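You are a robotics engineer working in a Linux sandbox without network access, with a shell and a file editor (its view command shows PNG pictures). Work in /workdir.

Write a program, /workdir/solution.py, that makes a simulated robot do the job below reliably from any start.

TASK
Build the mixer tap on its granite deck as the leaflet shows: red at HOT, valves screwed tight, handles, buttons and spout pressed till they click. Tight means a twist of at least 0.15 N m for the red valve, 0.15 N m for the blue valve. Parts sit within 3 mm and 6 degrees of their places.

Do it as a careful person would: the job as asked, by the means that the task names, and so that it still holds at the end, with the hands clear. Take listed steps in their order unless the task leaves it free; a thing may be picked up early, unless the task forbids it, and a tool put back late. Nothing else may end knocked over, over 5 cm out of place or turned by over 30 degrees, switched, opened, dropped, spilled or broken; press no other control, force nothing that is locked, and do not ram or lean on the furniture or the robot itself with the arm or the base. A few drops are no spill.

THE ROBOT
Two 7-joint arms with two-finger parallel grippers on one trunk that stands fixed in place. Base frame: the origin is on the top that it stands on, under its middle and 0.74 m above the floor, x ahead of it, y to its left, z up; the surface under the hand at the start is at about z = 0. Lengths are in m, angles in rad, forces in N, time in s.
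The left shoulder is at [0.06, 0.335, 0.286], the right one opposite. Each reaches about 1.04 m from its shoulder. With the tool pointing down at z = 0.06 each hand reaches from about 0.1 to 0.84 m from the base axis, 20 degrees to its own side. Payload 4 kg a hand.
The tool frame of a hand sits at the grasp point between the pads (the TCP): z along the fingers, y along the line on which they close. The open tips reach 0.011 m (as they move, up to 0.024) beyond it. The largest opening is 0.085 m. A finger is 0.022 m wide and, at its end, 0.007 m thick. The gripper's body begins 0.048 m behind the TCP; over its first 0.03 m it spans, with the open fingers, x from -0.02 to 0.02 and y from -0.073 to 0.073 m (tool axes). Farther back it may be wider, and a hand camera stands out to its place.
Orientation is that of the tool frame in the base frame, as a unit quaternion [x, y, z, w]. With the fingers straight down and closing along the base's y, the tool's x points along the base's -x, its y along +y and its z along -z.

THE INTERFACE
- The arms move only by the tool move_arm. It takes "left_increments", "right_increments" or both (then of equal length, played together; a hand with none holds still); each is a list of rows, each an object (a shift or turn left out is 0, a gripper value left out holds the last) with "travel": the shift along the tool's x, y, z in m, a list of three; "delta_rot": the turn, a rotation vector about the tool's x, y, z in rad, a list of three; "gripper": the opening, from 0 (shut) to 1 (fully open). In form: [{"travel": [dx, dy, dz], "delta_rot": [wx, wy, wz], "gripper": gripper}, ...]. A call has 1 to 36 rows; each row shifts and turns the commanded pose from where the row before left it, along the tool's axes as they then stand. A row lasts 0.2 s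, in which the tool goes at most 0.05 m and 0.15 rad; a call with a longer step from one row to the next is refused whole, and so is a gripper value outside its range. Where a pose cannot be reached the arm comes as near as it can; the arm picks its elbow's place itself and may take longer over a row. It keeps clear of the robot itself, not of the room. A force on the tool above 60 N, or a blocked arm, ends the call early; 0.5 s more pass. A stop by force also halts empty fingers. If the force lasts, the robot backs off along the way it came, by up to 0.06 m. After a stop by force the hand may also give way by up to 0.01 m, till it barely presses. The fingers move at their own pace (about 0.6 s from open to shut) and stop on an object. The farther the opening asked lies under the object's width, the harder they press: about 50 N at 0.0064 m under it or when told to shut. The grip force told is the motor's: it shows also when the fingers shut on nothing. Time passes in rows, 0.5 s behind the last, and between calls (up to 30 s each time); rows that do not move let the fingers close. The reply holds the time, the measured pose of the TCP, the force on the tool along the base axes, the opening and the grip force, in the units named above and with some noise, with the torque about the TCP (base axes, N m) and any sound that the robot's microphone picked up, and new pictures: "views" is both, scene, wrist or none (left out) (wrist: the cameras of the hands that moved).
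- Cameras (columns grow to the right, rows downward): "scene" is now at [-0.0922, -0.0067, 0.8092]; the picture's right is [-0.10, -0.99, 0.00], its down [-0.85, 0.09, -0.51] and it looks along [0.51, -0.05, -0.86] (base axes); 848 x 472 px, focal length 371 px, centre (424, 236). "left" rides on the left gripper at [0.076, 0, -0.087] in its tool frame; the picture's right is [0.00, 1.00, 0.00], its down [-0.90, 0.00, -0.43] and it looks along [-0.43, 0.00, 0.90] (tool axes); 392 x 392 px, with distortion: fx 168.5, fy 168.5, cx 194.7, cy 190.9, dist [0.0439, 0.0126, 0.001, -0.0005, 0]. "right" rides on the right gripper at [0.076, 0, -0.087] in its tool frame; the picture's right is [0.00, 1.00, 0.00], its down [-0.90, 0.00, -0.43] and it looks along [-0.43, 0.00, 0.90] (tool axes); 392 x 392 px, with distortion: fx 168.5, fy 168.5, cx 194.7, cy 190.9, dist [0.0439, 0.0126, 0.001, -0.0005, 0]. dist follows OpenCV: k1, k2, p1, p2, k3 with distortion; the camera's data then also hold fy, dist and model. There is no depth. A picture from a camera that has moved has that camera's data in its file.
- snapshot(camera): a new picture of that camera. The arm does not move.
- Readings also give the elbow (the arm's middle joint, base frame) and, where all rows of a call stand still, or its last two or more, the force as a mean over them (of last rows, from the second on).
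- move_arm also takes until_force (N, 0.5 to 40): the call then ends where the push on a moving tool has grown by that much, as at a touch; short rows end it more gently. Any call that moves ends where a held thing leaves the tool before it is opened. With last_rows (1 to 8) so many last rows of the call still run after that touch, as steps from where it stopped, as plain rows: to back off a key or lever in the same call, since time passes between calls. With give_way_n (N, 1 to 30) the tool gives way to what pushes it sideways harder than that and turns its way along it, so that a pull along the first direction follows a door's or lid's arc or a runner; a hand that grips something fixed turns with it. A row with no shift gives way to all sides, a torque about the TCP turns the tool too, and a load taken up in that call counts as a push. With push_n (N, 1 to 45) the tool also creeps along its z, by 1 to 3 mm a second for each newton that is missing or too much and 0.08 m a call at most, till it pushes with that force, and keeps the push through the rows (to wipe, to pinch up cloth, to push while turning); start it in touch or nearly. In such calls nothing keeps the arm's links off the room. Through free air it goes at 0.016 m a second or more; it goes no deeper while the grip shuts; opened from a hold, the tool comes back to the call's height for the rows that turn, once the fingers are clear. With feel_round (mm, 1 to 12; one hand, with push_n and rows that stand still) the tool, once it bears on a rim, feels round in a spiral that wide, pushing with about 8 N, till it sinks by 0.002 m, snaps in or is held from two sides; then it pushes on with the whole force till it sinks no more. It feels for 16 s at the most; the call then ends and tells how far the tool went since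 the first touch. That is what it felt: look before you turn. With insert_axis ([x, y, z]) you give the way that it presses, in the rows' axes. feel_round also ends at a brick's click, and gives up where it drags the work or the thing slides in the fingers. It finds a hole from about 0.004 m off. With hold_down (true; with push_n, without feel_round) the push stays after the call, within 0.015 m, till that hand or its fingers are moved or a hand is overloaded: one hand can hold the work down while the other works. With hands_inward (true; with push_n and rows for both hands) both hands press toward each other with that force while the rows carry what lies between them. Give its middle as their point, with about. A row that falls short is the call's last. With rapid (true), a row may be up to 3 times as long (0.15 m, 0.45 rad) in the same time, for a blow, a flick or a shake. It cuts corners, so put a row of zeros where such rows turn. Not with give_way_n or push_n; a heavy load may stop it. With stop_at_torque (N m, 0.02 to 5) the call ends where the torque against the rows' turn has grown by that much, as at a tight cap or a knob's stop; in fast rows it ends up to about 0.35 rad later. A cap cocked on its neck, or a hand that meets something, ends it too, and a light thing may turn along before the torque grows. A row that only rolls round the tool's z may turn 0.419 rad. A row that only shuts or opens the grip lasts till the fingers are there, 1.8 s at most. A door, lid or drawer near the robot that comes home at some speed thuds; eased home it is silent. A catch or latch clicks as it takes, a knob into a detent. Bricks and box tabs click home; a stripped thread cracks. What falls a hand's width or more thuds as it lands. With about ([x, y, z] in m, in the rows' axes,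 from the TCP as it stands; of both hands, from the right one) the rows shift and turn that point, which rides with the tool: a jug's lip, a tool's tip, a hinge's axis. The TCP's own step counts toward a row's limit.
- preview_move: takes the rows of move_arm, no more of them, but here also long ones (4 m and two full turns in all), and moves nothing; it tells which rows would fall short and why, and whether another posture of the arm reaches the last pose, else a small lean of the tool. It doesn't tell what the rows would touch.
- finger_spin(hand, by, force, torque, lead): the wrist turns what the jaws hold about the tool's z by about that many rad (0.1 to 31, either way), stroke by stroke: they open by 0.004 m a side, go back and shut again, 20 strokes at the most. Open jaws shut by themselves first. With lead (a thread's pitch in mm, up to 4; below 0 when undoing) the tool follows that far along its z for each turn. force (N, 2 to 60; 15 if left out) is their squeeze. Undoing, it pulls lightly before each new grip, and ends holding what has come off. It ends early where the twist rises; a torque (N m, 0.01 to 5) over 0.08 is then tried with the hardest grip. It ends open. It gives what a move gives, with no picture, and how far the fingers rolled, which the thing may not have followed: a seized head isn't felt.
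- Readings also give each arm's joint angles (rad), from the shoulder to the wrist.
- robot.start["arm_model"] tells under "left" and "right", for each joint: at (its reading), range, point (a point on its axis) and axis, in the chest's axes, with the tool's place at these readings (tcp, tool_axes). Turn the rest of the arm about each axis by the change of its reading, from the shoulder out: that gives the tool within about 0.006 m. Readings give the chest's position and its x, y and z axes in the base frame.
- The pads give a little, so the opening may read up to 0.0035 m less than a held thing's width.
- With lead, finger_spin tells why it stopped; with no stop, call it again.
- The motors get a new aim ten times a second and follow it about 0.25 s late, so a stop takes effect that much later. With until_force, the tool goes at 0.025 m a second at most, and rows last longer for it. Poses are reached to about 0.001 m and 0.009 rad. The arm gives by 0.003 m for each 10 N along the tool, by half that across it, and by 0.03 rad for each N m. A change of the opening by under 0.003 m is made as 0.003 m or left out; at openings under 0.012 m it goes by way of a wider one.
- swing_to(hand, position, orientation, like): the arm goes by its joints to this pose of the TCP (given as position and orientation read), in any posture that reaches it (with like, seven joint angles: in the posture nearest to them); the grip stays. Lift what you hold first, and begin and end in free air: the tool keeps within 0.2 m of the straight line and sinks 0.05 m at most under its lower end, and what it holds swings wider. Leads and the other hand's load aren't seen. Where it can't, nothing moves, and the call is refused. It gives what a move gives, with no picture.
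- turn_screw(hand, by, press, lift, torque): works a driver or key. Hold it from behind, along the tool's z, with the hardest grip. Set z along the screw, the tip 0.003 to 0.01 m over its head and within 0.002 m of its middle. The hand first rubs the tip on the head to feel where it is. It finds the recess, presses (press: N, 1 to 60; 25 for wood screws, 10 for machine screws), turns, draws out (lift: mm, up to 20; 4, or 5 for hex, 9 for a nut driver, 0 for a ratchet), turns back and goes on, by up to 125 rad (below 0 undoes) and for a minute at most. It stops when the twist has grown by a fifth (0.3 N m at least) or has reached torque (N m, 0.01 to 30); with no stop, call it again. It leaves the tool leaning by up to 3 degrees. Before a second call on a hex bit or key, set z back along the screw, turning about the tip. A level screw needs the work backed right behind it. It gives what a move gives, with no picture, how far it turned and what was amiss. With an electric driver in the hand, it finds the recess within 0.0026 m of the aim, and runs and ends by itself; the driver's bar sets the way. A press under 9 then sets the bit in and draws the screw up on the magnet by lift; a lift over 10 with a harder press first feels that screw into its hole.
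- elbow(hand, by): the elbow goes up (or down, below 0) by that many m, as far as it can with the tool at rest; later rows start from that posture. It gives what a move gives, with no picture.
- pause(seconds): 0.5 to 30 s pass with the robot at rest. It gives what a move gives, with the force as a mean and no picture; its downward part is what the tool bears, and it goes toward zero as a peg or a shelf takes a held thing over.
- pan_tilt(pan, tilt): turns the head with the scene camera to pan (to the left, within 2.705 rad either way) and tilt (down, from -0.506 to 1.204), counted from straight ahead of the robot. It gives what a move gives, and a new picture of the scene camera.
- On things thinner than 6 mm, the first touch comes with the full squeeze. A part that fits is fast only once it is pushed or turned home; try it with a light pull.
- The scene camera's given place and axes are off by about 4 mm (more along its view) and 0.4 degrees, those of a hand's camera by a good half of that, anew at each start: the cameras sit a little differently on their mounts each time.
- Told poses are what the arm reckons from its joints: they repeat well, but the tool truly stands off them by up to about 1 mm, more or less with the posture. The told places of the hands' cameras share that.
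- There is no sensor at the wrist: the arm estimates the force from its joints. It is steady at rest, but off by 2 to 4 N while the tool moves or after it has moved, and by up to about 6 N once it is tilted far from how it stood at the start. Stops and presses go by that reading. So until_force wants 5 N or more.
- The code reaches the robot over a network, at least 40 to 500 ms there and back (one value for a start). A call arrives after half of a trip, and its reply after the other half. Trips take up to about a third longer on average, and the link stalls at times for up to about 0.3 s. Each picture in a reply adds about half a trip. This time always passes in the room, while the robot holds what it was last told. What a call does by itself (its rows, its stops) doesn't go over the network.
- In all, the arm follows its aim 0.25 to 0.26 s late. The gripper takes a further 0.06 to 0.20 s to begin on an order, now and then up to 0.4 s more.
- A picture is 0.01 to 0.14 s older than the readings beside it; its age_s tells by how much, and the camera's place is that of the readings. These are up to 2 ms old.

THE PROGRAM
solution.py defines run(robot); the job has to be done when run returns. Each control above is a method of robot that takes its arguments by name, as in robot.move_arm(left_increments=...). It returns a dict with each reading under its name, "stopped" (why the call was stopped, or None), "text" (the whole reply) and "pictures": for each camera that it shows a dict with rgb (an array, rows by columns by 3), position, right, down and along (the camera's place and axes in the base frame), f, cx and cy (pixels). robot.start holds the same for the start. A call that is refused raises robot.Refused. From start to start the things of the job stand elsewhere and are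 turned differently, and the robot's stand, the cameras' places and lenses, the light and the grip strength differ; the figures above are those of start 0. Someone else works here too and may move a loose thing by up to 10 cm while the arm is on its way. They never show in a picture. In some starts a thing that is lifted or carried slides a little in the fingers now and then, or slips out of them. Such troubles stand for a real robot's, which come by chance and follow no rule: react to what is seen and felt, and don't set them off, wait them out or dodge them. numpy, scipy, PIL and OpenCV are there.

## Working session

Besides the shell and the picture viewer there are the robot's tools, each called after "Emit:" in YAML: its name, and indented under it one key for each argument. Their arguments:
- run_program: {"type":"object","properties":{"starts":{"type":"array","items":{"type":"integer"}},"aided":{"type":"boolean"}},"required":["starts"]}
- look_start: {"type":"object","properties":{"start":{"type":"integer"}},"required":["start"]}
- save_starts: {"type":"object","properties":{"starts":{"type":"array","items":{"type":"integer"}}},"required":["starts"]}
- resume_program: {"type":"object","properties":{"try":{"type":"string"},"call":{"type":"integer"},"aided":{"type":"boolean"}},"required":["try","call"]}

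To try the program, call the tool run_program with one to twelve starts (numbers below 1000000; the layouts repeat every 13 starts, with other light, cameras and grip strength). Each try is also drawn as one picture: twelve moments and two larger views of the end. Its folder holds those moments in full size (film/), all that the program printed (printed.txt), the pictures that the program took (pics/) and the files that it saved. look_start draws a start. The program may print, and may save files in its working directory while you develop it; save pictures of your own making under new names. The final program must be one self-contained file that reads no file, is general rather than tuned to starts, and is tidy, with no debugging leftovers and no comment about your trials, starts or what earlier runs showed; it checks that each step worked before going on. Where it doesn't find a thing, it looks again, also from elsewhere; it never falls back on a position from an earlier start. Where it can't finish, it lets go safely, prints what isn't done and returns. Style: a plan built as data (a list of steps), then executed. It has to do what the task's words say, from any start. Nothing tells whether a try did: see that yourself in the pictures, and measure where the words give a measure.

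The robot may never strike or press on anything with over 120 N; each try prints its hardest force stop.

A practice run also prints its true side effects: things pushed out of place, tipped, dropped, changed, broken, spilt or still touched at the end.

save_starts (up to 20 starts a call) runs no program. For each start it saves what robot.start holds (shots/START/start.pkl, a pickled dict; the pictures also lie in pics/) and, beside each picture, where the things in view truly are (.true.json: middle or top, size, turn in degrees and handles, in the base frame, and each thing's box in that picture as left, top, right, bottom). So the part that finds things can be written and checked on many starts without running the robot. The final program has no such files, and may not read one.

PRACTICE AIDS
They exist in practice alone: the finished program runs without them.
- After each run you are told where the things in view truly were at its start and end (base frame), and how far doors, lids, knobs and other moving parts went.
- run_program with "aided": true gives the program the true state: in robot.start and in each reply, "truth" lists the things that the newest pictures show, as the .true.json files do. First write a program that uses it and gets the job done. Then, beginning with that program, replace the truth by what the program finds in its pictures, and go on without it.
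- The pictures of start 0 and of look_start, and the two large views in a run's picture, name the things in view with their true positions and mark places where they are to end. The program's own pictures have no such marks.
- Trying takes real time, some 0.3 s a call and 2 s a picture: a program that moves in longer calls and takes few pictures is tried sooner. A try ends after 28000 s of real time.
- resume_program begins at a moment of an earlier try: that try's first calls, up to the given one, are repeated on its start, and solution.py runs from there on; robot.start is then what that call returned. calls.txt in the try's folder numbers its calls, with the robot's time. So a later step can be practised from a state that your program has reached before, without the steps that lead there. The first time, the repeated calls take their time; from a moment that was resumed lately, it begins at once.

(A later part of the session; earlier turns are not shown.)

```bash
cd /workdir; cat dev/c2_parts.py dev/c3_hand.py
```

```text
# ----------------------------------------------------------------------------------------------
# The parts. A part's frame lies in the middle of its foot, with z up.
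# ----------------------------------------------------------------------------------------------

MAT_TOP = 0.009
LEVEL_WITHIN = 0.1  # the tilt up to which a part counts as standing
ARCH_RADIUS = 0.045
TUBE_RADIUS = 0.0105
SPOUT_LEAN = pose(turn=(0, 0.05, 0))  # its weight tips it so far in its stand
SPOUT_SPREAD = (0.008, 0.008, 0.001, 0.003, 0.005, 0.1)
SPIGOT = Tube(np.outer(np.linspace(0.003, 0.012, 16), UP), 0.0087, -BRASS)


@dataclass(eq=False)
class Kind:
    name: str
    bulk: list  # upright columns that contain it: x, y, top, radius
    stored: float  # height of its foot over the bench as it is laid out
    rings: list  # edges that look the same however it is turned
    width: float  # between the fingers
    tips: float  # height of the fingertips over its foot
    shoulder: tuple  # where the fingertips can press on it: their opening, and the height over its foot
    marks: Edge = None  # the edge that tells how it is turned
    symmetry: int = 0  # in how many turns it looks the same; 0 for a round part
    grip_yaws: tuple = tuple(np.radians(np.arange(0, 360, 30)))  # the hand's headings on it
    tint: np.ndarray = None
    plain: float = 0.46  # the share of its edges that a close view shows at the least

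    @property
    def edges(self):
        return self.rings + ([self.marks] if self.marks else [])

    @property
    def height(self):
        return max(column[2] for column in self.bulk)

    @property
    def feet(self):
        return np.multiply(self.bulk, (1, 1, 0, 1))

    @property
    def middle(self):
        return np.array([np.mean(self.bulk, 0)[0], 0, self.height / 2])


@dataclass(eq=False)
class Part:
    kind: Kind
    frame: np.ndarray
    score: float = 0.0
    refound: bool = False

    @property
    def middle(self):
        return carry(self.frame, self.kind.middle)

    @property
    def columns(self):
        columns = carry_columns(self.frame, self.kind.bulk)
        if tilt_of(self.frame) > LEVEL_WITHIN:
            columns = np.vstack([carry_columns(self.frame, self.kind.feet), columns])
            columns[:, 2] += columns[:, 3] * np.sin(tilt_of(self.frame))
        return columns


def carry_columns(frame, columns):
    columns = np.array(columns)
    return np.column_stack([carry(frame, columns[:, :3]), columns[:, 3]])


def ring(name, height, radius, top_radii, width, tips):
    rims = [circle(size, height) for size in top_radii]
    return Kind(name, [(0, 0, height, radius)], MAT_TOP, rims, width, tips, (2 * top_radii[0] + 0.003, height))


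def valve(name, tint):
    return Kind(name, [(0, 0, 0.028, 0.0142), (0, 0, 0.056, 0.004)], 0.012, [circle(0.0107, 0.028, -tint)],
                0.0265, 0.015, (0.012, 0.028), grip_yaws=tuple(np.radians(np.arange(30, 360, 60))), tint=tint)


def button(name, tint):
    rim = circle(0.0105, 0.014, -tint - GREY)
    return Kind(name, [(0, 0, 0.016, 0.011)], 0.0108, [rim], 0.022, 0.0085, (0, 0.0155), tint=tint, plain=0.3)


def plate():
    hole = circle(0.015, 0.01, y=SOCKETS["cold"])
    return Kind("cover plate", [(0, y, 0.01, 0.03) for y in np.linspace(-0.1, 0.1, 9)], 0.017, [circle(0.0131, 0.01)],
                0.056, 0.001, (0.034, 0.01), repeated(hole.points, hole.across, 2), 2, (np.pi / 2, -np.pi / 2))


def handle():
    across = heading(np.linspace(-2.2, 2.2, 13))
    knobs = repeated(across * 0.0055 + (0.0238, 0, 0.028), across, 4)
    return Kind("cross handle", [(0, 0, 0.0335, 0.029)], MAT_TOP, [circle(0.006, 0.033), circle(0.0133, 0.033)],
                0.0365, 0.012, (0.013, 0.033), knobs, 4, tuple(np.radians([45, 135, 225, 315])), plain=0.33)


def spout():
    """Its x runs from the stem to the outlet."""
    bend = np.linspace(0, np.pi, 36)
    arch = np.stack([ARCH_RADIUS * (1 - np.cos(bend)), 0 * bend, 0.104 + ARCH_RADIUS * np.sin(bend)], 1)
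    line = np.vstack([np.outer(np.arange(0.042, 0.103, 0.004), UP), arch])
    bulk = [(x, 0, z + TUBE_RADIUS, TUBE_RADIUS) for x, _, z in arch[::4]] + [(0, 0, 0.032, 0.02)]
    return Kind("spout", bulk, 0.012, [], 2 * TUBE_RADIUS, 0.095, (0.024, 0.029), Tube(line, TUBE_RADIUS), 1, (0, np.pi),
                plain=0.33)


PLATE, HANDLE, SPOUT = plate(), handle(), spout()
RED_VALVE, BLUE_VALVE = valve("red valve", RED), valve("blue valve", BLUE)
RED_BUTTON, BLUE_BUTTON = button("red button", RED), button("blue button", BLUE)
ROSETTE = ring("rosette", 0.01, 0.026, (0.0153, 0.0235), 0.052, 0.0015)
SHROUD = ring("shroud", 0.03, 0.0205, (0.0045, 0.0145), 0.041, 0.002)
SLEEVE = ring("sleeve", 0.016, 0.0075, (0.004, 0.0075), 0.015, 0.003)
COLLAR = ring("collar", 0.03, 0.021, (0.0132, 0.0197), 0.041, 0.012)
BUSH = ring("bush", 0.01, 0.0185, (0.0134, 0.018), 0.0368, 0.0015)


def hue(views, frame, kind):
    """How much redder than blue (or the other way round, as its kind asks) the top of a coloured part is."""
    points = carry(frame, kind.rings[0].points * (0.7, 0.7, 1))[None]
    colours = np.vstack([colour[seen] for colour, seen in (view.whole().sample(points) for view in views)])
    warm = np.sum(colours[:, 0] - colours[:, 2]) / max(np.sum(colours) / 3, 1)
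    return warm * np.sign(kind.tint[0])


def ring_guesses(views, area, half, kind):
    for point, score in peaks(*ring_scores(views, area, half, kind.rings), 6):
        frame = upright(point, yaw_of(area))
        if kind.marks:
            frame, marked = best_turn(views, frame, kind.marks, 2 * np.pi / kind.symmetry)
            score = (score + 2 * marked) / 2.2
        if kind.tint is None or hue(views, frame, kind) > 0:
            yield Part(kind, frame, score)


def spout_guesses(views, area, half):
    """Tries the spout's outline all over the area, turned about the crest of its arch."""
    views = [view.whole() for view in views]
    crests = grid(area, *np.subtract(half, 0.02), 0.005).reshape(-1, 3)
    sketch = Tube(SPOUT.marks.points[3::4], TUBE_RADIUS)
    guesses = []
    for yaw in np.radians(np.arange(0, 360, 10)):
        frames = np.tile(upright((0, 0, 0), yaw) @ SPOUT_LEAN, (len(crests), 1, 1))
        frames[:, :3, 3] = crests - ARCH_RADIUS * heading(yaw)
        scores = edge_scores(views, frames, sketch, 0.004)
        guesses += [(score, upright(foot, yaw) @ SPOUT_LEAN) for foot, score in peaks(frames[:, :3, 3], scores, 4)]
    for _, frame in sorted(guesses, key=lambda guess: -guess[0])[:30]:
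        frame = fit_edges(views, frame, SPOUT.edges, SPOUT_SPREAD, (0.005, 0.003, 0.0015, 0.001)).frame
        yield Part(SPOUT, frame, 1.3 * edge_scores(views, frame[None], SPOUT.marks, 0.0015)[0])


def brassy(view, points):
    colours, seen = view.sample(points)
    return seen * ramp((colours[..., 1] - colours[..., 2]) / (colours.sum(2) + 15), 0.1, 0.22)


def find_spigot(view, frame):
    """The foot of a spout that hangs at about `frame`, from a side view of its brass spigot; None if not seen."""
    points = grid(frame @ pose((0, 0, 0.0065), (np.pi / 2, 0, 0)), 0.045, 0.035, 0.001)
    brass = brassy(view, points)
    middle, _ = next(peaks(points, blur(cv2.blur(brass, (17, 19)) - cv2.blur(brass, (25, 27)), 1), 1))
    guess = shifted(frame, middle - carry(frame, (0, 0, 0.0065)))
    fit = fit_edges([view], guess, [SPIGOT], (0.003, 0, 0, 0, 0, 0))
    return fit.frame[:3, 3] if fit.support > 0.5 else None


def guess_parts(views, area, half, kinds, levels=(None,)):
    """Parts that may stand in an area: as they are laid out, or with their feet at the given levels."""
    guesses = []
    for kind in dict.fromkeys(kinds):
        for level in levels:
            plane = raised_to(area, kind.stored if level is None else level)
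            guesses += spout_guesses(views, plane, half) if kind is SPOUT else ring_guesses(views, plane, half, kind)
    return guesses


def choose_parts(guesses, wanted, known):
    """The best guesses for the wanted kinds (a list, with repeats) that stand clear of each other and the known."""
    wanted, found = list(wanted), []
    for guess in sorted(guesses, key=lambda part: -part.score):
        if guess.score > 0.55 and guess.kind in wanted and not any(overlap(guess, part) for part in known + found):
            wanted.remove(guess.kind)
            found.append(guess)
    return found


def overlap(one, other):
    a, b = (part.columns[-1:] if part.kind is SPOUT else part.columns for part in (one, other))
    return (norm(a[:, None, :2] - b[:, :2], axis=2) < 0.8 * (a[:, None, 3] + b[:, 3])).any()


# ----------------------------------------------------------------------------------------------
# A hand
# ----------------------------------------------------------------------------------------------

FULL_WIDTH = 0.085
TOOL_LENGTH = 0.31  # from the wrist to the TCP
CAMERA_BEHIND = 0.076
ARM_STIFFNESS = 1400  # N / m, where it is least
HARDEST_STOP = 40  # N
REACH = (0.255, 0.705)  # from the shoulder to the wrist, with the elbow clear of its stops
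ROLL_RANGE = 2.5  # how far the hand may roll either way from looking at its own shoulder
LEANS = sorted(np.arange(-0.8, 0.81, 0.02), key=abs)
PARK_POSTURE = [-0.5, 0.25, 0.0, 1.35, 0.0, 1.55, 1.57]
STILL = {"travel": [0, 0, 0]}
RACKS = (0, 0, 0.03, 2.0)  # a column that takes in the bench, the mats and the racks on them


def tip_depth(width):
    """How far the fingertips reach beyond the TCP at an opening."""
    return np.sqrt(0.05715 ** 2 - (width / 2 - 0.0049) ** 2) - 0.0317


def leaning(tips, yaw, lean, width):
    """The tool with its fingertips at a point, leant about its y; above 0, the camera comes to lie on top."""
    return tool_down(tips, yaw) @ pose(turn=(0, lean, 0)) @ pose((0, 0, -tip_depth(width)))


def hand_outline(width):
    """Discs that cover the hand from below, in its tool frame: x, y, z, radius."""
    tip, side = tip_depth(width), width / 2
    finger = [(x, side + 0.0035, tip, 0.004) for x in (-0.007, 0.007)]
    finger += [(x, side + 0.006, tip - 0.015, 0.006) for x in (-0.005, 0.005)]
    finger += [(0, side + 0.013, tip - 0.032, 0.013), (0, 0.035 + side / 2, -0.02, 0.015),
               (0, 0.047 + side / 4, -0.04, 0.016)]
    body = [(0, 0, -0.048, 0.025), (0, 0, -0.078, 0.046), (0.085, 0, -0.08, 0.02), (0.04, 0, -0.13, 0.06),
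            (0, 0, -0.19, 0.05), (0, 0, -0.25, 0.06), (0, 0, -0.31, 0.06)]
    return np.vstack([finger, np.multiply(finger, (1, -1, 1, 1)), body])


def gaps(tool, outline, columns):
    """How far each disc of an outline lies beside, and how far over, each upright column."""
    discs = carry_columns(tool, outline)[:, None]
    beside = norm(discs[..., :2] - columns[:, :2], axis=2) - discs[..., 3] - columns[:, 3]
    return beside, discs[..., 2] - discs[..., 3] * np.sin(tilt_of(tool)) - columns[:, 2]


def clearance(tool, outline, columns):
    return np.maximum(*gaps(tool, outline, columns)).min()


def lifted_clear(tool, outline, columns, margin=0.012):
    beside, over = gaps(tool, outline, columns)
    return shifted(tool, np.max(margin - over, where=beside < margin, initial=0) * UP)


def between(start, goal, share):
    change = inverse(start) @ goal
    return start @ pose(change[:3, 3] * share, turn_of(change) * share)


def rows_along(way, step, turn=0.14):
    rows = []
    for start, goal in zip(way, way[1:]):
        change = inverse(start) @ goal
        shift, spin = change[:3, 3], turn_of(change)
        count = int(np.ceil(max(norm(shift) / step, norm(spin) / turn) - 1e-4))
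        rows += [{"travel": (shift @ pose(turn=spin * i / count)[:3, :3] / count).tolist(),
                  "delta_rot": (spin / count).tolist()} for i in range(count)]
    return rows


class Hand:
    """An arm: its last readings, the pose that it was last sent to (`aim`) and its camera."""

    def __init__(self, robot, side):
        self.robot, self.side = robot, side
        self.sign = 1 if side == "left" else -1
        self.shoulder = np.add(robot.start["chest position"], robot.start["arm_model"][side]["point"][1])
        self.heard = ""
        self.read(robot.start)
        self.aim = self.tool
        self.mount = inverse(self.tool) @ camera_frame(robot.start["pictures"][side])
        self.calibrated = False

    def read(self, reply):
        turn = Rotation.from_quat(reply[f"{self.side}_orientation"]).as_rotvec()
        self.tool = pose(reply[f"{self.side}_position"], turn)
        self.width = reply[f"{self.side}_grip_width"]
        self.heard += str(reply.get("heard", ""))
        self.reply = reply

    def control(self, name, **arguments):
        """Run one of the robot's own controls, after which the aim is wherever the tool stands."""
        self.read(getattr(self.robot, name)(hand=self.side, **arguments))
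        self.aim = self.tool
        return self.reply

    def play(self, rows, views="none", **options):
        """Run rows. Tells whether they ran to their end."""
        while rows:
            batch, rows = rows[:36], rows[36:]
            self.read(self.robot.move_arm(**{f"{self.side}_increments": batch},
                                          views="none" if rows else views, **options))
            if self.reply["stopped"]:
                break
        off = inverse(self.aim) @ self.tool
        self.aim = between(self.aim, self.tool, 0.3 if norm(turn_of(off)) < 0.03 else 1)
        if self.reply["stopped"] or norm(off[:3, 3]) > 0.003:
            self.aim[:3, 3] = self.tool[:3, 3]
        return not self.reply["stopped"]

    def move(self, *goals, width=None, step=0.045, still=0, **options):
        rows = rows_along([self.aim, *goals], step)
        rows += [STILL] * (still if rows else max(still, 1))
        if width is not None:
            rows[0] = {**rows[0], "gripper": float(np.clip(width / FULL_WIDTH, 0, 1))}
        self.aim = (self.aim, *goals)[-1]
        return self.play(rows, **options)

    def grip(self, width, **options):
        return self.play([{"gripper": float(np.clip(width / FULL_WIDTH, 0, 1))}], **options)

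    def steer(self, goal, **options):
        """Go a short way to `goal`, making up for how far the tool stands off its aim."""
        return self.move(shifted(goal, self.aim[:3, 3] - self.tool[:3, 3]), **options)

    def rise(self, by, **options):
        return self.move(shifted(self.aim, by * UP), step=0.015, **options)

    def push(self, force, rows=15, **options):
        """Press straight down with a force."""
        return self.play([STILL] * rows, push_n=force, insert_axis=(-self.tool[2, :3]).tolist(), **options)

    def bear(self, force):
        """Go down on what the hand touches until it pushes back with a force. Faster rows overshoot the hardest stop."""
        step = 0.002 + 0.0003 * max(force - HARDEST_STOP, 0)
        return self.move(shifted(self.aim, -(force / ARM_STIFFNESS + 0.004) * UP), step=step, until_force=min(force, HARDEST_STOP))

    def view(self):
        if self.side not in self.reply["pictures"]:
            self.move(views="wrist")
        return View(self.reply["pictures"][self.side], self.tool @ self.mount, self.tool)

    def look(self, *goals, **options):
        self.move(*goals, still=1, views="wrist", **options)
        return self.view()

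    def bearing(self, point):
        x, y, _ = self.shoulder - point
        return np.arctan2(y, x)

    def roll(self, tool):
        """How far the hand is rolled from looking at its own shoulder."""
        return wrap(yaw_of(tool) - self.bearing(carry(tool, (0, 0, -TOOL_LENGTH))))

    def present_roll(self):
        by_joint = -self.sign * self.reply[f"{self.side}_joint angles"][6]
        return by_joint + wrap(self.roll(self.aim) - by_joint)

    def reaches(self, tool):
        return REACH[0] <= norm(carry(tool, (0, 0, -TOOL_LENGTH)) - self.shoulder) <= REACH[1]

    def manages(self, tool):
        return self.reaches(tool) and abs(self.roll(tool)) < ROLL_RANGE

    def strain(self, tool, outline, columns, lift):
        """How awkward it is to come down by `lift` to a pose; infinite where the arm can't."""
        if not (self.manages(tool) and self.manages(shifted(tool, lift * UP))):
            return np.inf
        room = clearance(tool, outline, columns)
        if room < -0.003:
            return np.inf
        return 0.1 * self.roll(tool) ** 2 + 80 * max(0.008 - room, 0) + 400 * max(-room, 0)

    def in_reach(self, tool):
        """The pose, leant to or from the shoulder as far as the arm needs to reach it."""
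        axis = unit(np.cross(UP, self.shoulder - tool[:3, 3]))
        leant = (pose(tool[:3, 3], lean * axis) @ shifted(tool, -tool[:3, 3]) for lean in LEANS)
        return next(filter(self.reaches, leant), tool)

    def at_least(self, tool, height):
        return self.in_reach(raised_to(tool, max(tool[2, 3], height)))

    def clear_height(self, start, goal, outline, columns):
        """How high the tool has to be to pass from one pose to another."""
        shares = np.linspace(0, 1, 3 * len(rows_along([start, goal], 0.045, 0.3)) + 1)
        for height in np.arange(0.05, 0.45, 0.01):
            ends = self.at_least(start, height), self.at_least(goal, height)
            if all(clearance(between(*ends, share), outline, columns) > 0.011 for share in shares):
                break
        return height

    def route(self, goal, outline, columns, start=None, low=False):
        """Up, across just clear of the columns and down to `goal`, rolling the way that the wrist allows.

        A low route climbs only where it has to, so that what it carries has not far to fall.
        """
        rolls = self.present_roll() if start is None else self.roll(start), self.roll(goal)
        start = self.aim if start is None else start
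        way, columns = [start, goal], np.vstack([columns, RACKS])
        if abs(rolls[1] - rolls[0]) > 1 or norm((goal - start)[:3, 3]) > 0.1:
            middle = (start[:3, 3] + goal[:3, 3]) / 2
            way.insert(1, tool_down(middle, self.bearing(middle) + np.mean(rolls)))
            if low:
                stations = [between(a, b, share) for a, b in zip(way, way[1:]) for share in (0.25, 0.5, 0.75, 1)]
                way[1:-1] = [raised_to(station, min(start[2, 3], goal[2, 3])) for station in stations[:-1]]
        legs = [self.clear_height(a, b, outline, columns) for a, b in zip(way, way[1:])]
        ahead, behind = np.maximum.accumulate(legs[::-1])[::-1], np.maximum.accumulate(legs)
        legs = np.minimum(ahead, behind) if low else np.maximum(ahead, behind)
        heights = np.maximum(np.append(legs, 0), np.append(0, legs))
        return [self.at_least(point, height) for point, height in zip(way, heights)] + [goal]

    def can_follow(self, way):
        rows = rows_along([self.aim, *way], 2.0, 3.0) or [STILL]
        try:
            return "fall short" not in self.robot.preview_move(**{f"{self.side}_increments": rows})["text"]
        except self.robot.Refused:
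            return False

    def park(self):
        rest = tool_down((0.42, 0.54 * self.sign, 0.40), self.sign * (np.pi / 2 + 0.5))
        self.move(self.at_least(self.aim, 0.38))
        self.control("swing_to", position=rest[:3, 3].tolist(),
                     orientation=Rotation.from_matrix(rest[:3, :3]).as_quat().tolist(), like=PARK_POSTURE)
        self.aim = rest
```

```bash
cd /workdir; cat dev/c2b_stray.py dev/c1b_scene.py; cat dev/x7.py dev/x7s.py | head -120
```

```text
# ----------------------------------------------------------------------------------------------
# Parts that have fallen or been moved: their edges are tried in each pose that they may rest in
# ----------------------------------------------------------------------------------------------

SIGHT_LEVEL = 0.018  # about how far the middle of a part lies over what it rests on
RISES = (0, 0.009, 0.019, 0.029, 0.039)  # it may rest on a mat or on other parts


@dataclass
class Body:
    """A part as a solid that may rest in any of several poses."""
    edges: list
    rests: list
    waist: float  # how far over its foot it is best gripped from the side
    lying: float = np.pi / 2  # the tilt at which it is laid down on the way from upside down to upright
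    clear: float = 0.29  # the least score at which its edges count as seen

    def lowest(self, frame):
        """How low it reaches at `frame`."""
        eye = carry(inverse(frame), frame[:3, 3] - (0.01, 0.01, 1))
        return min(carry(frame, edge.seen_from(eye)[0])[:, 2].min() for edge in self.edges)


def rests(*tilts, spins=(0,)):
    """Turns that tilt a part by so many degrees toward all sides."""
    return [upright((0, 0, 0), yaw) @ pose(turn=(0, tilt, 0)) @ upright((0, 0, 0), spin)
            for tilt in np.radians(tilts) for spin in np.radians(spins)
            for yaw in np.linspace(0, 2 * np.pi, round(30 * np.sin(tilt)) or 1, endpoint=False)]


PLATE_SIDES = repeated(np.linspace((0.028, -0.1, 0.01), (0.028, 0.1, 0.01), 40), np.tile((1.0, 0, 0), (40, 1)), 2)
SPOKES = heading(np.arange(4) * np.pi / 2)
VALVE_BODY = Body([Turned((0, 0), (8.5, 0), (8.5, 8), (13.3, 8), (13.3, 22.5), (10.7, 22.5), (10.7, 28), (3.5, 28),
                          (3.5, 56), (0, 56))], rests(0, 25, 65, 80, 95, 110), 0.018, clear=0.23)
BUTTON_BODY = Body([Turned((0, 0), (5.3, 0), (5.3, 5), (10.4, 5), (10.4, 14.5), (0, 15.5))], rests(0, 42, 90, 135, 180), 0.01)
BODIES = {
    RED_VALVE: VALVE_BODY, BLUE_VALVE: VALVE_BODY, RED_BUTTON: BUTTON_BODY, BLUE_BUTTON: BUTTON_BODY,
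    ROSETTE: Body([Turned((15, 0), (26, 0), (26, 6), (23.5, 9.5), (15, 9.5))], rests(0, 16, 70, 110, 164, 180), 0.004, 1.3),
    SHROUD: Body([Turned((15.8, 0), (20.5, 0), (20.5, 24.5), (15, 29.5), (4.3, 29.5))], rests(0, 18, 90, 162, 180), 0.014),
    SLEEVE: Body([Turned((4, 0), (7.5, 0), (7.5, 15.5), (4, 15.5))], rests(0, 45, 90), 0.008, clear=0.36),
    HANDLE: Body([Turned((0, 20), (8.8, 0), (13.3, 0), (13.3, 32.5), (6, 32.5), (0, 26)),
                  Balls(SPOKES * 0.024 + 0.0265 * UP, 0.0042),
                  *(Tube(np.outer(np.linspace(0.015, 0.021, 5), spoke) + 0.0265 * UP, 0.0028) for spoke in SPOKES)],
                 rests(0, 15, 168, 180, spins=range(0, 90, 15)) + rests(67, 80, spins=[45]), 0.017, 1.3, 0.17),
    COLLAR: Body([Turned((13.2, 0), (23.5, 0), (23.5, 4), (20.2, 8), (20.2, 29.5), (13.2, 29.5))],
                 rests(0, 18, 90, 160, 180), 0.021),
    BUSH: Body([Turned((13.4, 0), (18.5, 0), (18.5, 10), (13.4, 10))], rests(0, 20, 65, 90), 0.005),
    SPOUT: Body([SPOUT.marks, SPIGOT, Turned((0, 0), (8.7, 0), (8.7, 19), (17, 19), (17, 29), (10.5, 29))], [], 0.06,
                clear=0.4),
}


def sketch(view, frame, edges, middle, step):
    """A filter that finds the edges of a part at `frame` on a level grid round `middle`, and their number."""
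    eye = carry(inverse(frame), view.eye)
    points, across, _ = map(np.vstack, zip(*(edge.seen_from(eye) for edge in edges)))
    here, ahead = (on_level(view.eye, carry(frame, each) - view.eye, middle[2]) - middle
                   for each in (points, points + np.cross(across, eye - points) / 100))
    cells = np.round(here[:, :2] / step).astype(int)
    size = abs(cells).max(0)
    kernel = np.zeros(2 * size + 1, complex)
    np.add.at(kernel, tuple((size - cells).T), -(unit(ahead - here) @ (1, -1j, 0)) ** 2)
    return kernel, len(cells)


def resting_guesses(views, spot, kind, step=0.001):
    """For each pose that a part may rest in, its best places near a spot: on the level of the spot or risen over it."""
    body, middle = BODIES[kind], spot + SIGHT_LEVEL * UP
    points = grid(pose(middle), *[0.05 + kind.height / 2] * 2, step)
    fields = [edge_field(view, points, None)[0] for view in views]
    slants = [(middle - view.eye)[:2] / (middle - view.eye)[2] / step for view in views]
    for turn in body.rests:
        frame = shifted(turn, spot - (*carry(turn, kind.middle)[:2], body.lowest(turn)))
        kernels, counts = zip(*(sketch(view, frame, body.edges, middle, step) for view in views))
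        fits = [blur(fftconvolve(field, kernel, "same").real, 1) for field, kernel in zip(fields, kernels)]
        scores = np.array([sum(np.roll(fit, np.round(rise * slant).astype(int), (0, 1)) for fit, slant in zip(fits, slants))
                           for rise in RISES]) / sum(counts)
        places = np.dstack([points[..., :2] - middle[:2], np.take(RISES, scores.argmax(0))])
        for place, score in peaks(places, scores.max(0), 3, 0.035):
            nearness = 1 / (1 + (norm(place[:2]) / (0.05 + kind.height)) ** 2)
            yield Part(kind, shifted(frame, place), score * nearness * np.mean(counts) ** 0.3)


def find_resting(views, spot, kind, taken):
    """The likeliest pose of a part that rests near a spot, away from the points that other things take up."""
    body = BODIES[kind]
    for _ in range(2):
        guesses = sorted((guess for guess in resting_guesses(views, spot, kind)
                          if norm(taken - guess.middle, axis=1).min() > 0.016), key=lambda part: -part.score)
        if not guesses:
            return None
        spot = np.append(guesses[0].middle[:2], spot[2])
    level = [guess for guess in guesses[14:] if abs(guess.frame[2, 2]) > 0.999]
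    rated = []
    for guess in guesses[:14] + level[:4]:
        tips = 0.12 * (abs(guess.frame[2, 2]) < 0.999)
        spread = (0.002, 0.002, 0.003, tips, tips, 0.1 if kind.marks else 0)
        frame = fit_edges(views, guess.frame, body.edges, spread, (0.003, 0.002, 0.0012)).frame
        counts = [sum(len(edge.seen_from(carry(inverse(frame), view.eye))[0]) for view in views) for edge in body.edges]
        score = np.average([edge_scores(views, frame[None], edge, 0.0008)[0] for edge in body.edges], weights=counts)
        part = Part(kind, frame, score)
        part.score *= stands_out(views, part)
        rated.append((part.score * np.sqrt(sum(counts)) * (1 - tips / 3), part))
    return max(rated, key=lambda pair: pair[0])[1]


def brass_spots(views, area, half):
    """Places over an area at which the views agree on a piece of brass like the spout's spigot."""
    layers = np.array([grid(raised_to(area, z), *half, 0.002) for z in np.arange(0.01, 0.2, 0.004)])
    scores = []
    for points in layers:
        blobs = [np.maximum(blur(brass, 1.5) - blur(brass, 8), 0) for brass in (brassy(view, points) for view in views)]
        scores.append(np.mean([one * other for one, other in itertools.combinations(blobs, 2)], 0))
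    return [point for point, score in peaks(layers, np.array(scores), 2, 0.08) if score > 0.1]


def best_tubes(views, frames, line, count):
    """Those of the frames, well apart, at which the views show a chrome tube along a line."""
    scores = np.max([edge_scores(views, frames, Tube(line, share * TUBE_RADIUS), 0.003) for share in (0.7, 1)], 0)
    ends = frames[:, :3] @ np.append(line[-1], 1)
    scores[ends[:, 2] < 0] = -1
    return [frames[norm(ends - end, axis=1).argmin()] for end, _ in peaks(ends, scores, count, 0.02)]


def find_fallen_spout(views, spot):
    """The spout however it rests near a spot: its stem is tried all round its spigot, and its arch round the stem."""
    line, turns, parts = SPOUT.marks.points, np.radians(np.arange(0, 360, 3)), []
    for spigot in brass_spots(views, pose(spot), (0.13, 0.13)):
        stems = np.array([upright(spigot, yaw) @ pose(turn=(0, tilt, 0)) @ pose(-0.008 * UP)
                          for tilt in turns[8:53] for yaw in turns])
        for stem in best_tubes(views, stems, line[:16:2], 6):
            spun = np.array([stem @ upright((0, 0, 0), turn) for turn in turns])
            for frame in best_tubes(views, spun, line[22::2], 2):
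                tube = Gleam(line, TUBE_RADIUS, BRASS) if abs(frame[2, 1]) > 0.9 else SPOUT.marks
                for _ in range(3):
                    frame = fit_edges(views, frame, [tube] + BODIES[SPOUT].edges[1:], (0.005,) * 3 + (0.08,) * 3,
                                      (0.004, 0.002, 0.0012)).frame
                parts.append(Part(SPOUT, frame, edge_scores(views, frame[None], tube, 0.001)[0]))
    return max(parts, key=lambda part: part.score, default=None)


def find_slanted_plate(views, area):
    """The plate where it lies aslant on other things, from its outer holes; None if it isn't there."""
    holes = [peak for rise in np.arange(0.01, 0.095, 0.006)
             for peak in peaks(*ring_scores(views, shifted(area, rise * UP), (0.2, 0.18), [circle(0.015)]), 6, 0.03)]
    frames = []
    for (hot, _), (cold, _) in itertools.combinations(holes, 2):
        x, y, z = cold - hot
        if abs(norm(cold - hot) - 2 * SOCKETS["cold"]) < 0.005:
            slant = upright((hot + cold) / 2, np.arctan2(-x, y)) @ pose(turn=(np.arctan2(z, np.hypot(x, y)), 0, 0))
            frames += [slant @ pose(turn=(0, roll, 0)) @ pose(-PLATE.height * UP) for roll in np.linspace(-0.45, 0.45, 7)]
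    if not frames:
        return None
    edges = PLATE.edges + [PLATE_SIDES]
    scores = sum(edge_scores(views, np.array(frames), edge, 0.002) for edge in edges)
    fits = [fit_edges(views, frames[index], edges, (0.003, 0.003, 0.004, 0.03, 0.1, 0.03), (0.003, 0.002, 0.0012)).frame
            for index in np.argsort(-scores)[:8]]
    scores = np.mean([edge_scores(views, np.array(fits), edge, 0.0012) for edge in edges], 0)
    note("slanted", np.round(scores, 2))
    return Part(PLATE, fits[scores.argmax()], scores.max()) if scores.max() > 0.45 else None


def hidden(eye, points, columns):
    """Whether one of the columns stands in the line of sight to each point, or right behind it."""
    blocked = False
    for z in np.arange(points[..., 2].min() - 0.01, min(eye[2] - 0.03, 0.2), 0.015):
        passed = on_level(eye, points.reshape(-1, 3) - eye, z)[:, None, :2]
        tall = columns[columns[:, 2] > z - 0.008]
        blocked |= (norm(passed - tall[:, :2], axis=2) < tall[:, 3] + 0.003).any(1)
    return blocked.reshape(points.shape[:-1])


def warmth(colours):
    return np.log(np.maximum(colours[..., 0], 0) + 12) - np.log(np.maximum(colours[..., 2], 0) + 12)


def off_brown(view, points):
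    """How much colder, and how much warmer, than the bench and the mats a view is at points (each up to 1)."""
    colours, seen = view.sample(points)
    warm = warmth(colours) - np.percentile(warmth(blur(view.rgb, 2)[20:210:4, ::4]), 70)
    return ramp(warm, -0.09, -0.19), ramp(warm, 0.2, 0.4), seen


def stands_out(views, part):
    """Whether the views show something else than the bench or a mat at a part's waist; at a button's, its colour."""
    points = carry(part.frame, circle(0.3 * part.kind.width, BODIES[part.kind].waist).points)[None]
    if BODIES[part.kind] is BUTTON_BODY:
        colours = [view.sample(points)[0] for view in views]
        return sorted(np.mean(each @ part.kind.tint > 0.3 * each.mean(2)) for each in colours)[-2] > 0.4
    return np.median([np.mean(np.add(*off_brown(view, points)[:2])) for view in views]) > 0.35


def odd_spots(views, area, half, columns, size, step=0.003):
    """Places on the bench where something of about a size stands out."""
    points = grid(raised_to(area, SIGHT_LEVEL), *half, step)
    total = count = 0
    for view in views:
        cold, warm, seen = off_brown(view, points)
        floor = cv2.dilate(cv2.erode(np.uint8((cold > 0.1) | ~seen), np.ones((23, 23))), np.ones((27, 27)))
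        seen &= (floor == 0) & ~hidden(view.eye, points, columns)
        total, count = total + seen * (cold + warm), count + seen
    odd = total / np.maximum(count, 1)
    around = blur(odd, 0.025 / step) / (blur(np.float32(count > 0), 0.025 / step) + 0.01)
    spots = peaks(points, blur(odd, size / 3 / step) - around, 4, 0.045)
    return [point * (1, 1, 0) for point, score in spots if score > 0.22]


def new_spots(before, view, columns):
    """Places on the bench and the mats that were bare in one view of the head and no longer are in another."""
    (points, old, was_seen), (_, colours, seen) = (from_above(each, SIGHT_LEVEL) for each in (before, view))
    old, warm = blur(warmth(old), 0.7), blur(warmth(colours), 0.7)
    wood = np.percentile(old[seen], 90)
    bare = cv2.erode(np.uint8(was_seen & (old > 0.5 * wood)), np.ones((3, 3))) > 0
    change = blur(seen * bare * ramp(abs(warm - old) / wood, 0.25, 0.6), 1.5)
    spots = np.array([point for point, score in peaks(points, change, 10, 0.05) if score > 0.2]).reshape(-1, 3)
    return [spot * (1, 1, 0) for spot in spots if not hidden(view.eye, spot[None], columns)[0]]


def on_mat(point, mats, margin=0.0):
    return any((abs(carry(inverse(mat), point)[:2]) < np.add(MAT_HALF, margin)).all() for mat in mats)


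def bare_spots(view, mats):
    """Places on the bench and the mats that the head's view shows to be clear, each with the radius that is."""
    points, colours, seen = from_above(view, MAT_TOP / 2)
    shades = blur(np.log(colours), 0.7)
    rough = np.hypot(*np.gradient(shades, axis=(0, 1))).max(2)
    near = np.min([norm(points - mat[:3, 3], axis=2) for mat in mats], 0) < 0.3
    brown = warmth(colours) > 0.45 * np.percentile(warmth(colours)[near & seen], 80)
    brink = cv2.dilate(cv2.erode(np.uint8(~brown), np.ones((25, 25))), np.ones((41, 41))) > 0
    room = distance_transform_edt(seen & near & brown & ~brink & (rough < 0.06)) * BENCH_STEP
    return [(np.append(point[:2], MAT_TOP * on_mat(point, mats)), radius)
            for point, radius in peaks(points, room, 24, 0.06) if radius > 0.018]


# ----------------------------------------------------------------------------------------------
# The deck and the mats in the head's picture
# ----------------------------------------------------------------------------------------------

BENCH = pose((0.45, 0, 0))
BENCH_HALF = (0.5, 0.75)
BENCH_STEP = 0.003
MAT_HALF = (0.15, 0.10)
ROOM_SHADE = np.float32([1.05, 1.02, 0.93])  # the mean colour of the room in white light


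def from_above(view, z):
    points = grid(raised_to(BENCH, z), *BENCH_HALF, BENCH_STEP)
    colours, seen = view.sample(points)
    return points, np.maximum(colours, 0) * ROOM_SHADE * view.rgb.mean() / view.rgb.mean((0, 1)) + 5, seen


def box_mean(layer, yaw, middle, half):
    """For each place of a frame turned by `yaw`: the layer's mean over a box given in that frame."""
    size = norm(middle) + norm(half)
    local = grid(upright((0, 0, 0), -yaw), size, size, BENCH_STEP)[..., :2] - middle
    box = (abs(local) <= half).all(2).astype(np.float32)
    return cv2.filter2D(layer, -1, box / box.sum(), borderType=cv2.BORDER_CONSTANT)


def best_frame(points, yaws, scores):
    turn, row, column = np.unravel_index(np.argmax(scores), np.shape(scores))
    return upright(points[row, column], yaws[turn]), scores[turn][row, column]


def find_deck(view):
    """Speckled grey stone with a red and a blue label along one side; None if there is none."""
    points, colours, seen = from_above(view, DECK_TOP)
    grey = colours.mean(2)
    shade = colours / grey[..., None]
    rough = blur(abs(np.log(grey) - blur(np.log(grey), 1.5)), 1.5)
    seen &= norm(points, axis=2) < 0.8
    stone = seen * ramp(rough, 0.03, 0.07) * ramp(blur(shade[..., 0] - shade[..., 2], 1.5), 0.35, 0.2)
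    red, blue = seen * ramp(shade @ RED, 0.25, 0.6), seen * ramp(shade @ BLUE, 0.2, 0.5)
    yaws = np.radians(np.arange(0, 360, 3))
    scores = [box_mean(stone, yaw, (0, 0), DECK_HALF)
              * np.sqrt(np.maximum(box_mean(red, yaw, (0.066, SOCKETS["hot"]), (0.009, 0.022))
                                   * box_mean(blue, yaw, (0.066, SOCKETS["cold"]), (0.009, 0.022)), 0))
              for yaw in yaws]
    deck, score = best_frame(points, yaws, scores)
    note("deck score", round(float(score), 2))
    return deck if score > 0.12 else None


def find_mats(view, deck):
    """The dark brown mats on the COLD and the HOT side of the deck; None unless both are seen."""
    points, colours, seen = from_above(view, MAT_TOP)
    grey = colours.mean(2)
    warm = (colours[..., 0] - colours[..., 2]) / grey
    local = carry(inverse(deck), points)
    near = seen & (abs(local[..., 0]) < 0.2) & (abs(local[..., 1]) < 0.45)
    wood = np.percentile(grey[near], 75)
    brown = seen * ramp(grey / wood, 0.9, 0.7) * ramp(blur(warm, 1) / np.percentile(warm[near], 75), 0.15, 0.4)
    yaws = yaw_of(deck) + np.radians(np.arange(-90, 90, 3))
    scores = np.array([box_mean(brown, yaw, (0, 0), MAT_HALF) - box_mean(brown, yaw, (0, 0), np.add(MAT_HALF, 0.03))
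                       for yaw in yaws])
    sides = [(local[..., 1] * sign > 0.1) & (norm(local, axis=2) < 0.55) for sign in (1, -1)]
    found = [best_frame(points, yaws, scores * side) for side in sides]
    return [mat for mat, _ in found] if min(score for _, score in found) > 0.08 else None


# artificial slips inside the real job
CHANCE = {'valve': 0.3, 'shroud': 0.2, 'sleeve': 0.2, 'handle': 0.3, 'button': 0.3, 'collar': 0.2, 'rosette': 0.1, 'bush': 0.1, 'plate': 0.7, 'spout': 0.8}
_fetch, _hover = Job.fetch, Job.hover
DROPPED = set()


def fetch(self, step):
    turn = _fetch(self, step)
    rng = np.random.default_rng([int(abs(self.mats[0][0, 3]) * 1e5), PLAN.index(step), SEED, int(self.first_view.picture['f'] * 100)])
    if step not in DROPPED and rng.random() < CHANCE[step.kind.name.split()[-1]]:
        DROPPED.add(step)
        hand = self.hand
        over = step.frame(self.deck, step.entry + HOVER, turn) @ inverse(self.load.held)
        rows = rows_along([hand.aim, *hand.route(over, self.outline(), self.columns(), low=True)], 0.045)
        k = min(int(rng.choice([-1, -1, 0, 1, 2, 2, 3, 3, 4, 6, 8, 11, 14])), len(rows) - 2)
        rows = rows[:k + 3] if k >= 0 else [STILL] * 3
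        rows[max(k, 0)] = {**rows[max(k, 0)], 'gripper': (step.kind.width + 0.006) / FULL_WIDTH}
        hand.play(rows)
        hand.aim = hand.tool
        hand.grip(0)
        note('dropped', k)
        SPY.skip = True
    return turn


def hover(self, step, turn):
    if getattr(SPY, '__dict__').get('skip', False):
        SPY.skip = step.kind is SPOUT and getattr(SPY, '__dict__').pop('again', True) and not setattr(SPY, 'again', False)
        self.hand.look()
        return self.holds()
    return _hover(self, step, turn)


Job.fetch, Job.hover = fetch, hover
SEED = 1


# artificial slips inside the real job
CHANCE = {'valve': 0.3, 'shroud': 0.2, 'sleeve': 0.2, 'handle': 0.3, 'button': 0.3, 'collar': 0.2, 'rosette': 0.1, 'bush': 0.1, 'plate': 0.7, 'spout': 0.8}
_fetch, _hover = Job.fetch, Job.hover
DROPPED = set()


def fetch(self, step):
    turn = _fetch(self, step)
    rng = np.random.default_rng([int(abs(self.mats[0][0, 3]) * 1e5), PLAN.index(step), SEED, int(self.first_view.picture['f'] * 100)])
    if step not in DROPPED and rng.random() < CHANCE[step.kind.name.split()[-1]]:
        DROPPED.add(step)
        hand = self.hand
        over = step.frame(self.deck, step.entry + HOVER, turn) @ inverse(self.load.held)
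        rows = rows_along([hand.aim, *hand.route(over, self.outline(), self.columns(), low=True)], 0.045)
        k = min(int(rng.choice([-1, -1, 0, 1, 2, 2, 3, 3, 4, 6, 8, 11, 14])), len(rows) - 2)
        rows = rows[:k + 3] if k >= 0 else [STILL] * 3
        rows[max(k, 0)] = {**rows[max(k, 0)], 'gripper': (step.kind.width + 0.006) / FULL_WIDTH}
        hand.play(rows)
        hand.aim = hand.tool
        hand.grip(0)
        note('dropped', k)
        SPY.skip = True
    return turn


def hover(self, step, turn):
    if getattr(SPY, '__dict__').get('skip', False):
        SPY.skip = step.kind is SPOUT and getattr(SPY, '__dict__').pop('again', True) and not setattr(SPY, 'again', False)
        self.hand.look()
        return self.holds()
    return _hover(self, step, turn)


Job.fetch, Job.hover = fetch, hover
SEED = 1
CHANCE = {'valve': 0.15, 'shroud': 0.1, 'sleeve': 0.1, 'handle': 0.15, 'button': 0.25, 'collar': 0.15, 'rosette': 0.1, 'bush': 0.2, 'plate': 0.2, 'spout': 0.7}
```

```bash
cd /workdir; cat dev/c9_run.py dev/spy.py dev/rec.sh dev/tr.sh dev/off.py; ls runs | tail -30; df -h /workdir | tail -1
```

```text
def note(*a):
    SPY.note(*a)


def mm(x):
    return np.round(np.asarray(x) * 1000, 1)


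def show(frame):
    return f"{mm(frame[:3, 3])} r{mm(turn_of(frame))}"


def truth_note(job, kind, frame):
    T = [t for t in SPY.last.get('truth') or [] if t['name'].endswith(kind.name)]
    if not T:
        return ''
    mid = carry(frame, (0.042 if kind is SPOUT else 0, 0, kind.height / 2))
    t = min(T, key=lambda t: norm(np.array(t['centre']) - mid))
    return f"TRUE {mm((np.array(t['centre']) - mid) @ frame[:3, :3])} yaw {round(np.degrees(wrap(np.radians(t['yaw'] - 90) - yaw_of(frame), np.pi / 2)))} tilt {t['tilt']}"


NAMES = {k: v for k, v in globals().items() if isinstance(v, Kind)}
NAMES.update({f'step{i}': s for i, s in enumerate(PLAN)})


class Saver(pickle.Pickler):
    def persistent_id(self, o):
        if isinstance(o, Spy):
            return 'robot'
        if isinstance(o, dict) and 'pictures' in o and 'text' in o:
            return 'reply'
        if isinstance(o, (Kind, Step)):
            return next(k for k, v in NAMES.items() if v is o)
        if isinstance(o, (Job, Hand, Part, Load)) and False:
            return None


def flat(job):
    d = dict(job.__dict__)
    d['hands'] = [dict(h.__dict__) for h in job.hands]
    d['hand'] = None if job.hand is None else job.hand.side
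    d['loose'] = [dict(p.__dict__) for p in job.loose]
    d['first_view'] = (job.first_view.picture, job.first_view.frame)
    return d


def state_key(r):
    return np.array(list(r['left_position']) + list(r['right_position']) + [r['t'] * 1e-3])


def save_state(job):
    os.makedirs('/workdir/state', exist_ok=True)
    name = f'/workdir/state/{os.path.basename(os.getcwd())}_{SPY.n}'
    np.save(name + '.npy', state_key(SPY.last))
    with open(name + '.pkl', 'wb') as f:
        Saver(f).dump((SPY.n, flat(job)))
    note('SAVED at call', SPY.n)


def load_state(robot):
    key = state_key(robot.start)
    name = min(glob.glob('/workdir/state/*.npy'), key=lambda f: norm(np.load(f) - key))
    u = pickle.Unpickler(open(name[:-4] + '.pkl', 'rb'))
    u.persistent_load = lambda k: robot if k == 'robot' else robot.start if k == 'reply' else NAMES[k]
    robot.n, d = u.load()
    print('resumed', name, norm(np.load(name) - key))
    job = Job.__new__(Job)
    job.__dict__.update(Job(robot).__dict__ if robot.start.get('pictures', {}).keys() >= {'left', 'right'} else {})
    job.stands = [(*p['frame'][:2, 3], 0.031, 0.02) for p in d['loose'] if p['kind'] is SPOUT]
    job.__dict__.update(d)
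    job.hands = []
    for h in d['hands']:
        hand = Hand.__new__(Hand)
        hand.__dict__.update(h)
        hand.read(robot.start)
        job.hands.append(hand)
    job.hand = next((h for h in job.hands if h.side == d['hand']), None)
    job.loose = [Part(**p) for p in d['loose']]
    job.first_view = View(*d['first_view'])
    return job


def run(robot):
    global SPY
    robot = SPY = Spy(robot)
    try:
        if robot.start['t'] > 0:
            job = load_state(robot)
        else:
            job = Job(robot)
            job.persist('prepare', job.prepare)
        if 'experiment' in globals():
            return experiment(job)
        for step in PLAN[len(job.done):UNTIL]:
            save_state(job)
            robot.tag = step.kind.name
            note('=====', step)
            job.carry_out(step)
        save_state(job)
    except Exception:
        note(traceback.format_exc())
        print(traceback.format_exc()[-300:])
    finally:
        job.withdraw()
        robot.dump()


# ================================ development only ================================
import pickle, os, glob, time, traceback
np.set_printoptions(precision=1, suppress=True, linewidth=200)
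SKIP = ('hardest press', 'stops so far', 'left_', 'right_', 't:', 'chest', 'head pan', 'left joints', 'right joints', 'truth')


class Spy:
    def __init__(self, robot):
        self._robot, self.start, self.Refused = robot, robot.start, robot.Refused
        self.log, self.n, self.tag, self.last = [], 0, '', dict(robot.start)
        self.trace = open('trace.txt', 'w')

    def note(self, *a):
        print(*a, file=self.trace, flush=True)

    def __getattr__(self, name):
        f = getattr(self._robot, name)

        def call(**kw):
            r = f(**kw)
            self.n += 1
            if name == 'preview_move':
                if 'every row' not in r['text']:
                    self.note('preview', r['text'][:150])
                return r
            self.last.update(r)
            h = kw.get('hand') or ('left' if 'left_increments' in kw else 'right')
            rows = kw.get(h + '_increments', [])
            opts = {k: v for k, v in kw.items() if not k.endswith('increments') and k not in ('hand', 'views', 'like', 'position', 'orientation', 'insert_axis', 'lead', 'by')}
            g = [round(x['gripper'] * 85, 1) for x in rows if 'gripper' in x]
            L = self.last
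            R = Rotation.from_quat(L[h + '_orientation']).as_matrix()
            extra = [l for l in r['text'].split('\n') if l.strip() and not l.startswith(SKIP)]
            extra = [e.split('; the commanded pose')[0].replace('the force on the tool changed by as much as was asked', 'FORCE')[:140] for e in extra]
            self.note(self.n, L['t'], h[0].upper(), name if name != 'move_arm' else len(rows), opts or '', g or '', np.array(L[h + '_position']) * 1000,
                      'yaw', round(np.degrees(yaw_of(R)), 1), 'tilt', R[:2, 2] * 1000, 'F', L[h + '_ft_force'], 'T', L[h + '_wrist_torque'], 'w', L[h + '_grip_width'], L[h + '_finger_force'],
                      'J7', round(L[h + '_joint angles'][6], 1), f'pic{len(self.log)}' if r.get('pictures') else '', '\n      >> ' + ' | '.join(extra) if extra else '')
            for cam, pic in (r.get('pictures') or {}).items():
                self.log.append(dict(tag=self.tag, cam=cam, pic=pic, n=self.n, read={k: v for k, v in self.last.items() if k not in ('pictures', 'arm_model', 'text')}))
            return r
        return call

    def dump(self):
        pickle.dump(self.log, open('log.pkl', 'wb'))
#!/bin/bash
# rec.sh run-prefix [width] [max lines per start]
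for f in runs/$1*/trace.txt; do echo "#### $f $(grep -c snap $f) snaps"; awk '/^=====/{d=0; h=$2 $3} /^dropped|held thing left/{d=1; printf "\n%s:", h} /^(SETBACK|.*Error)/{d=1; s=$0; sub(/SETBACK /,"",s); if (s!~/slipped out/) printf " !%s", substr(s,1,32); next} d&&/^study/{n=split($0,a,/[(,]/); gsub(/np.float(64|32)/,""); match($0,/\(\(?-?[0-9.]+\)?, [0-9]+/); printf " s%s", substr($0,RSTART,RLENGTH); if (match($0,/TRUE \[[^]]*\] yaw -?[0-9]+ tilt [0-9]+/)) printf "%s", substr($0,RSTART+4,RLENGTH-4)} d&&/^spots/{printf " A"} d&&/^plan/{printf " P(%s c%s l%s,%s t%s)", substr($2,1,1),$4,$6,$7,$10} /limit at 60/{printf " 60N!"} END{print ""}' $f | sed -e 's/  */ /g; s/\[ /[/g; s/\.[0-9]\?\([] ]\)/\1/g; s/ yaw -\?[0-9]* tilt /t/g; s/s((\?0\(\.[0-9]*\))\?, /s\1@/g' | cut -c1-${2:-420} | head -${3:-30}; done
#!/bin/bash
# tr.sh run from-regex [lines] [width]
sed -n "/$2/,\$p" runs/$1/trace.txt | sed -e 's/  */ /g; s/ J7 [-0-9.]*//; s/ T \[[^]]*\]//; s/ tilt \[[^]]*\]//; s/array//g; s/np.float64//g; s/np.float32//g; s/until_force/uf/' | grep -v "SAVED\|stopped in row.*FORCE$" | cut -c1-${4:-150} | head -${3:-40}
# offline job: from off import *; job = offline('023_start2_59')
import sys, pickle, time
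exec(''.join(open('/workdir/dev/'+f).read() for f in ('c1_vision.py','c2_parts.py','c1b_scene.py','c2b_stray.py','c3_hand.py','c4_job.py')))
np.set_printoptions(precision=2, suppress=True, linewidth=200)
def note(*a): print(*a)
def mm(x): return np.round(np.asarray(x)*1000,1)
def show(frame): return f"{mm(frame[:3, 3])} r{mm(turn_of(frame))}"
def truth_note(*a): return ''
NAMES = {k: v for k, v in globals().items() if isinstance(v, Kind)}
NAMES.update({f'step{i}': s for i, s in enumerate(PLAN)})
def offline(name):
    u = pickle.Unpickler(open(f'/workdir/state/{name}.pkl', 'rb'))
    u.persistent_load = lambda k: None if k in ('robot', 'reply') else NAMES[k]
    n, d = u.load()
    job = Job.__new__(Job); job.thwarted = []; job.stands = []
    job.__dict__.update(d); job.hands = []
    for h in d['hands']:
        hand = Hand.__new__(Hand); hand.__dict__.update(h); job.hands.append(hand)
    job.hand = next((h for h in job.hands if h.side == d['hand']), None)
    job.loose = [Part(**p) for p in d['loose']]
    return job
def toolf(l):
    h=l['cam']; return pose(l['read'][h+'_position'],Rotation.from_quat(l['read'][h+'_orientation']).as_rotvec())
def mkview(l,mount=None):
    T=toolf(l); return View(l['pic'],camera_frame(l['pic']) if mount is None else T@mount,T)
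027_start26
027_start28
027_start31
027_start37
028_start39
028_start40
028_start41
028_start42
028_start43
028_start44
028_start50
028_start63
029_start44
030_start44
031_start52
031_start53
031_start54
031_start55
031_start57
031_start59
031_start60
032_start61
032_start62
032_start64
032_start65
032_start66
032_start67
032_start68
032_start70
032_start72
/dev/vda        252G   11G   71G  13% /
```

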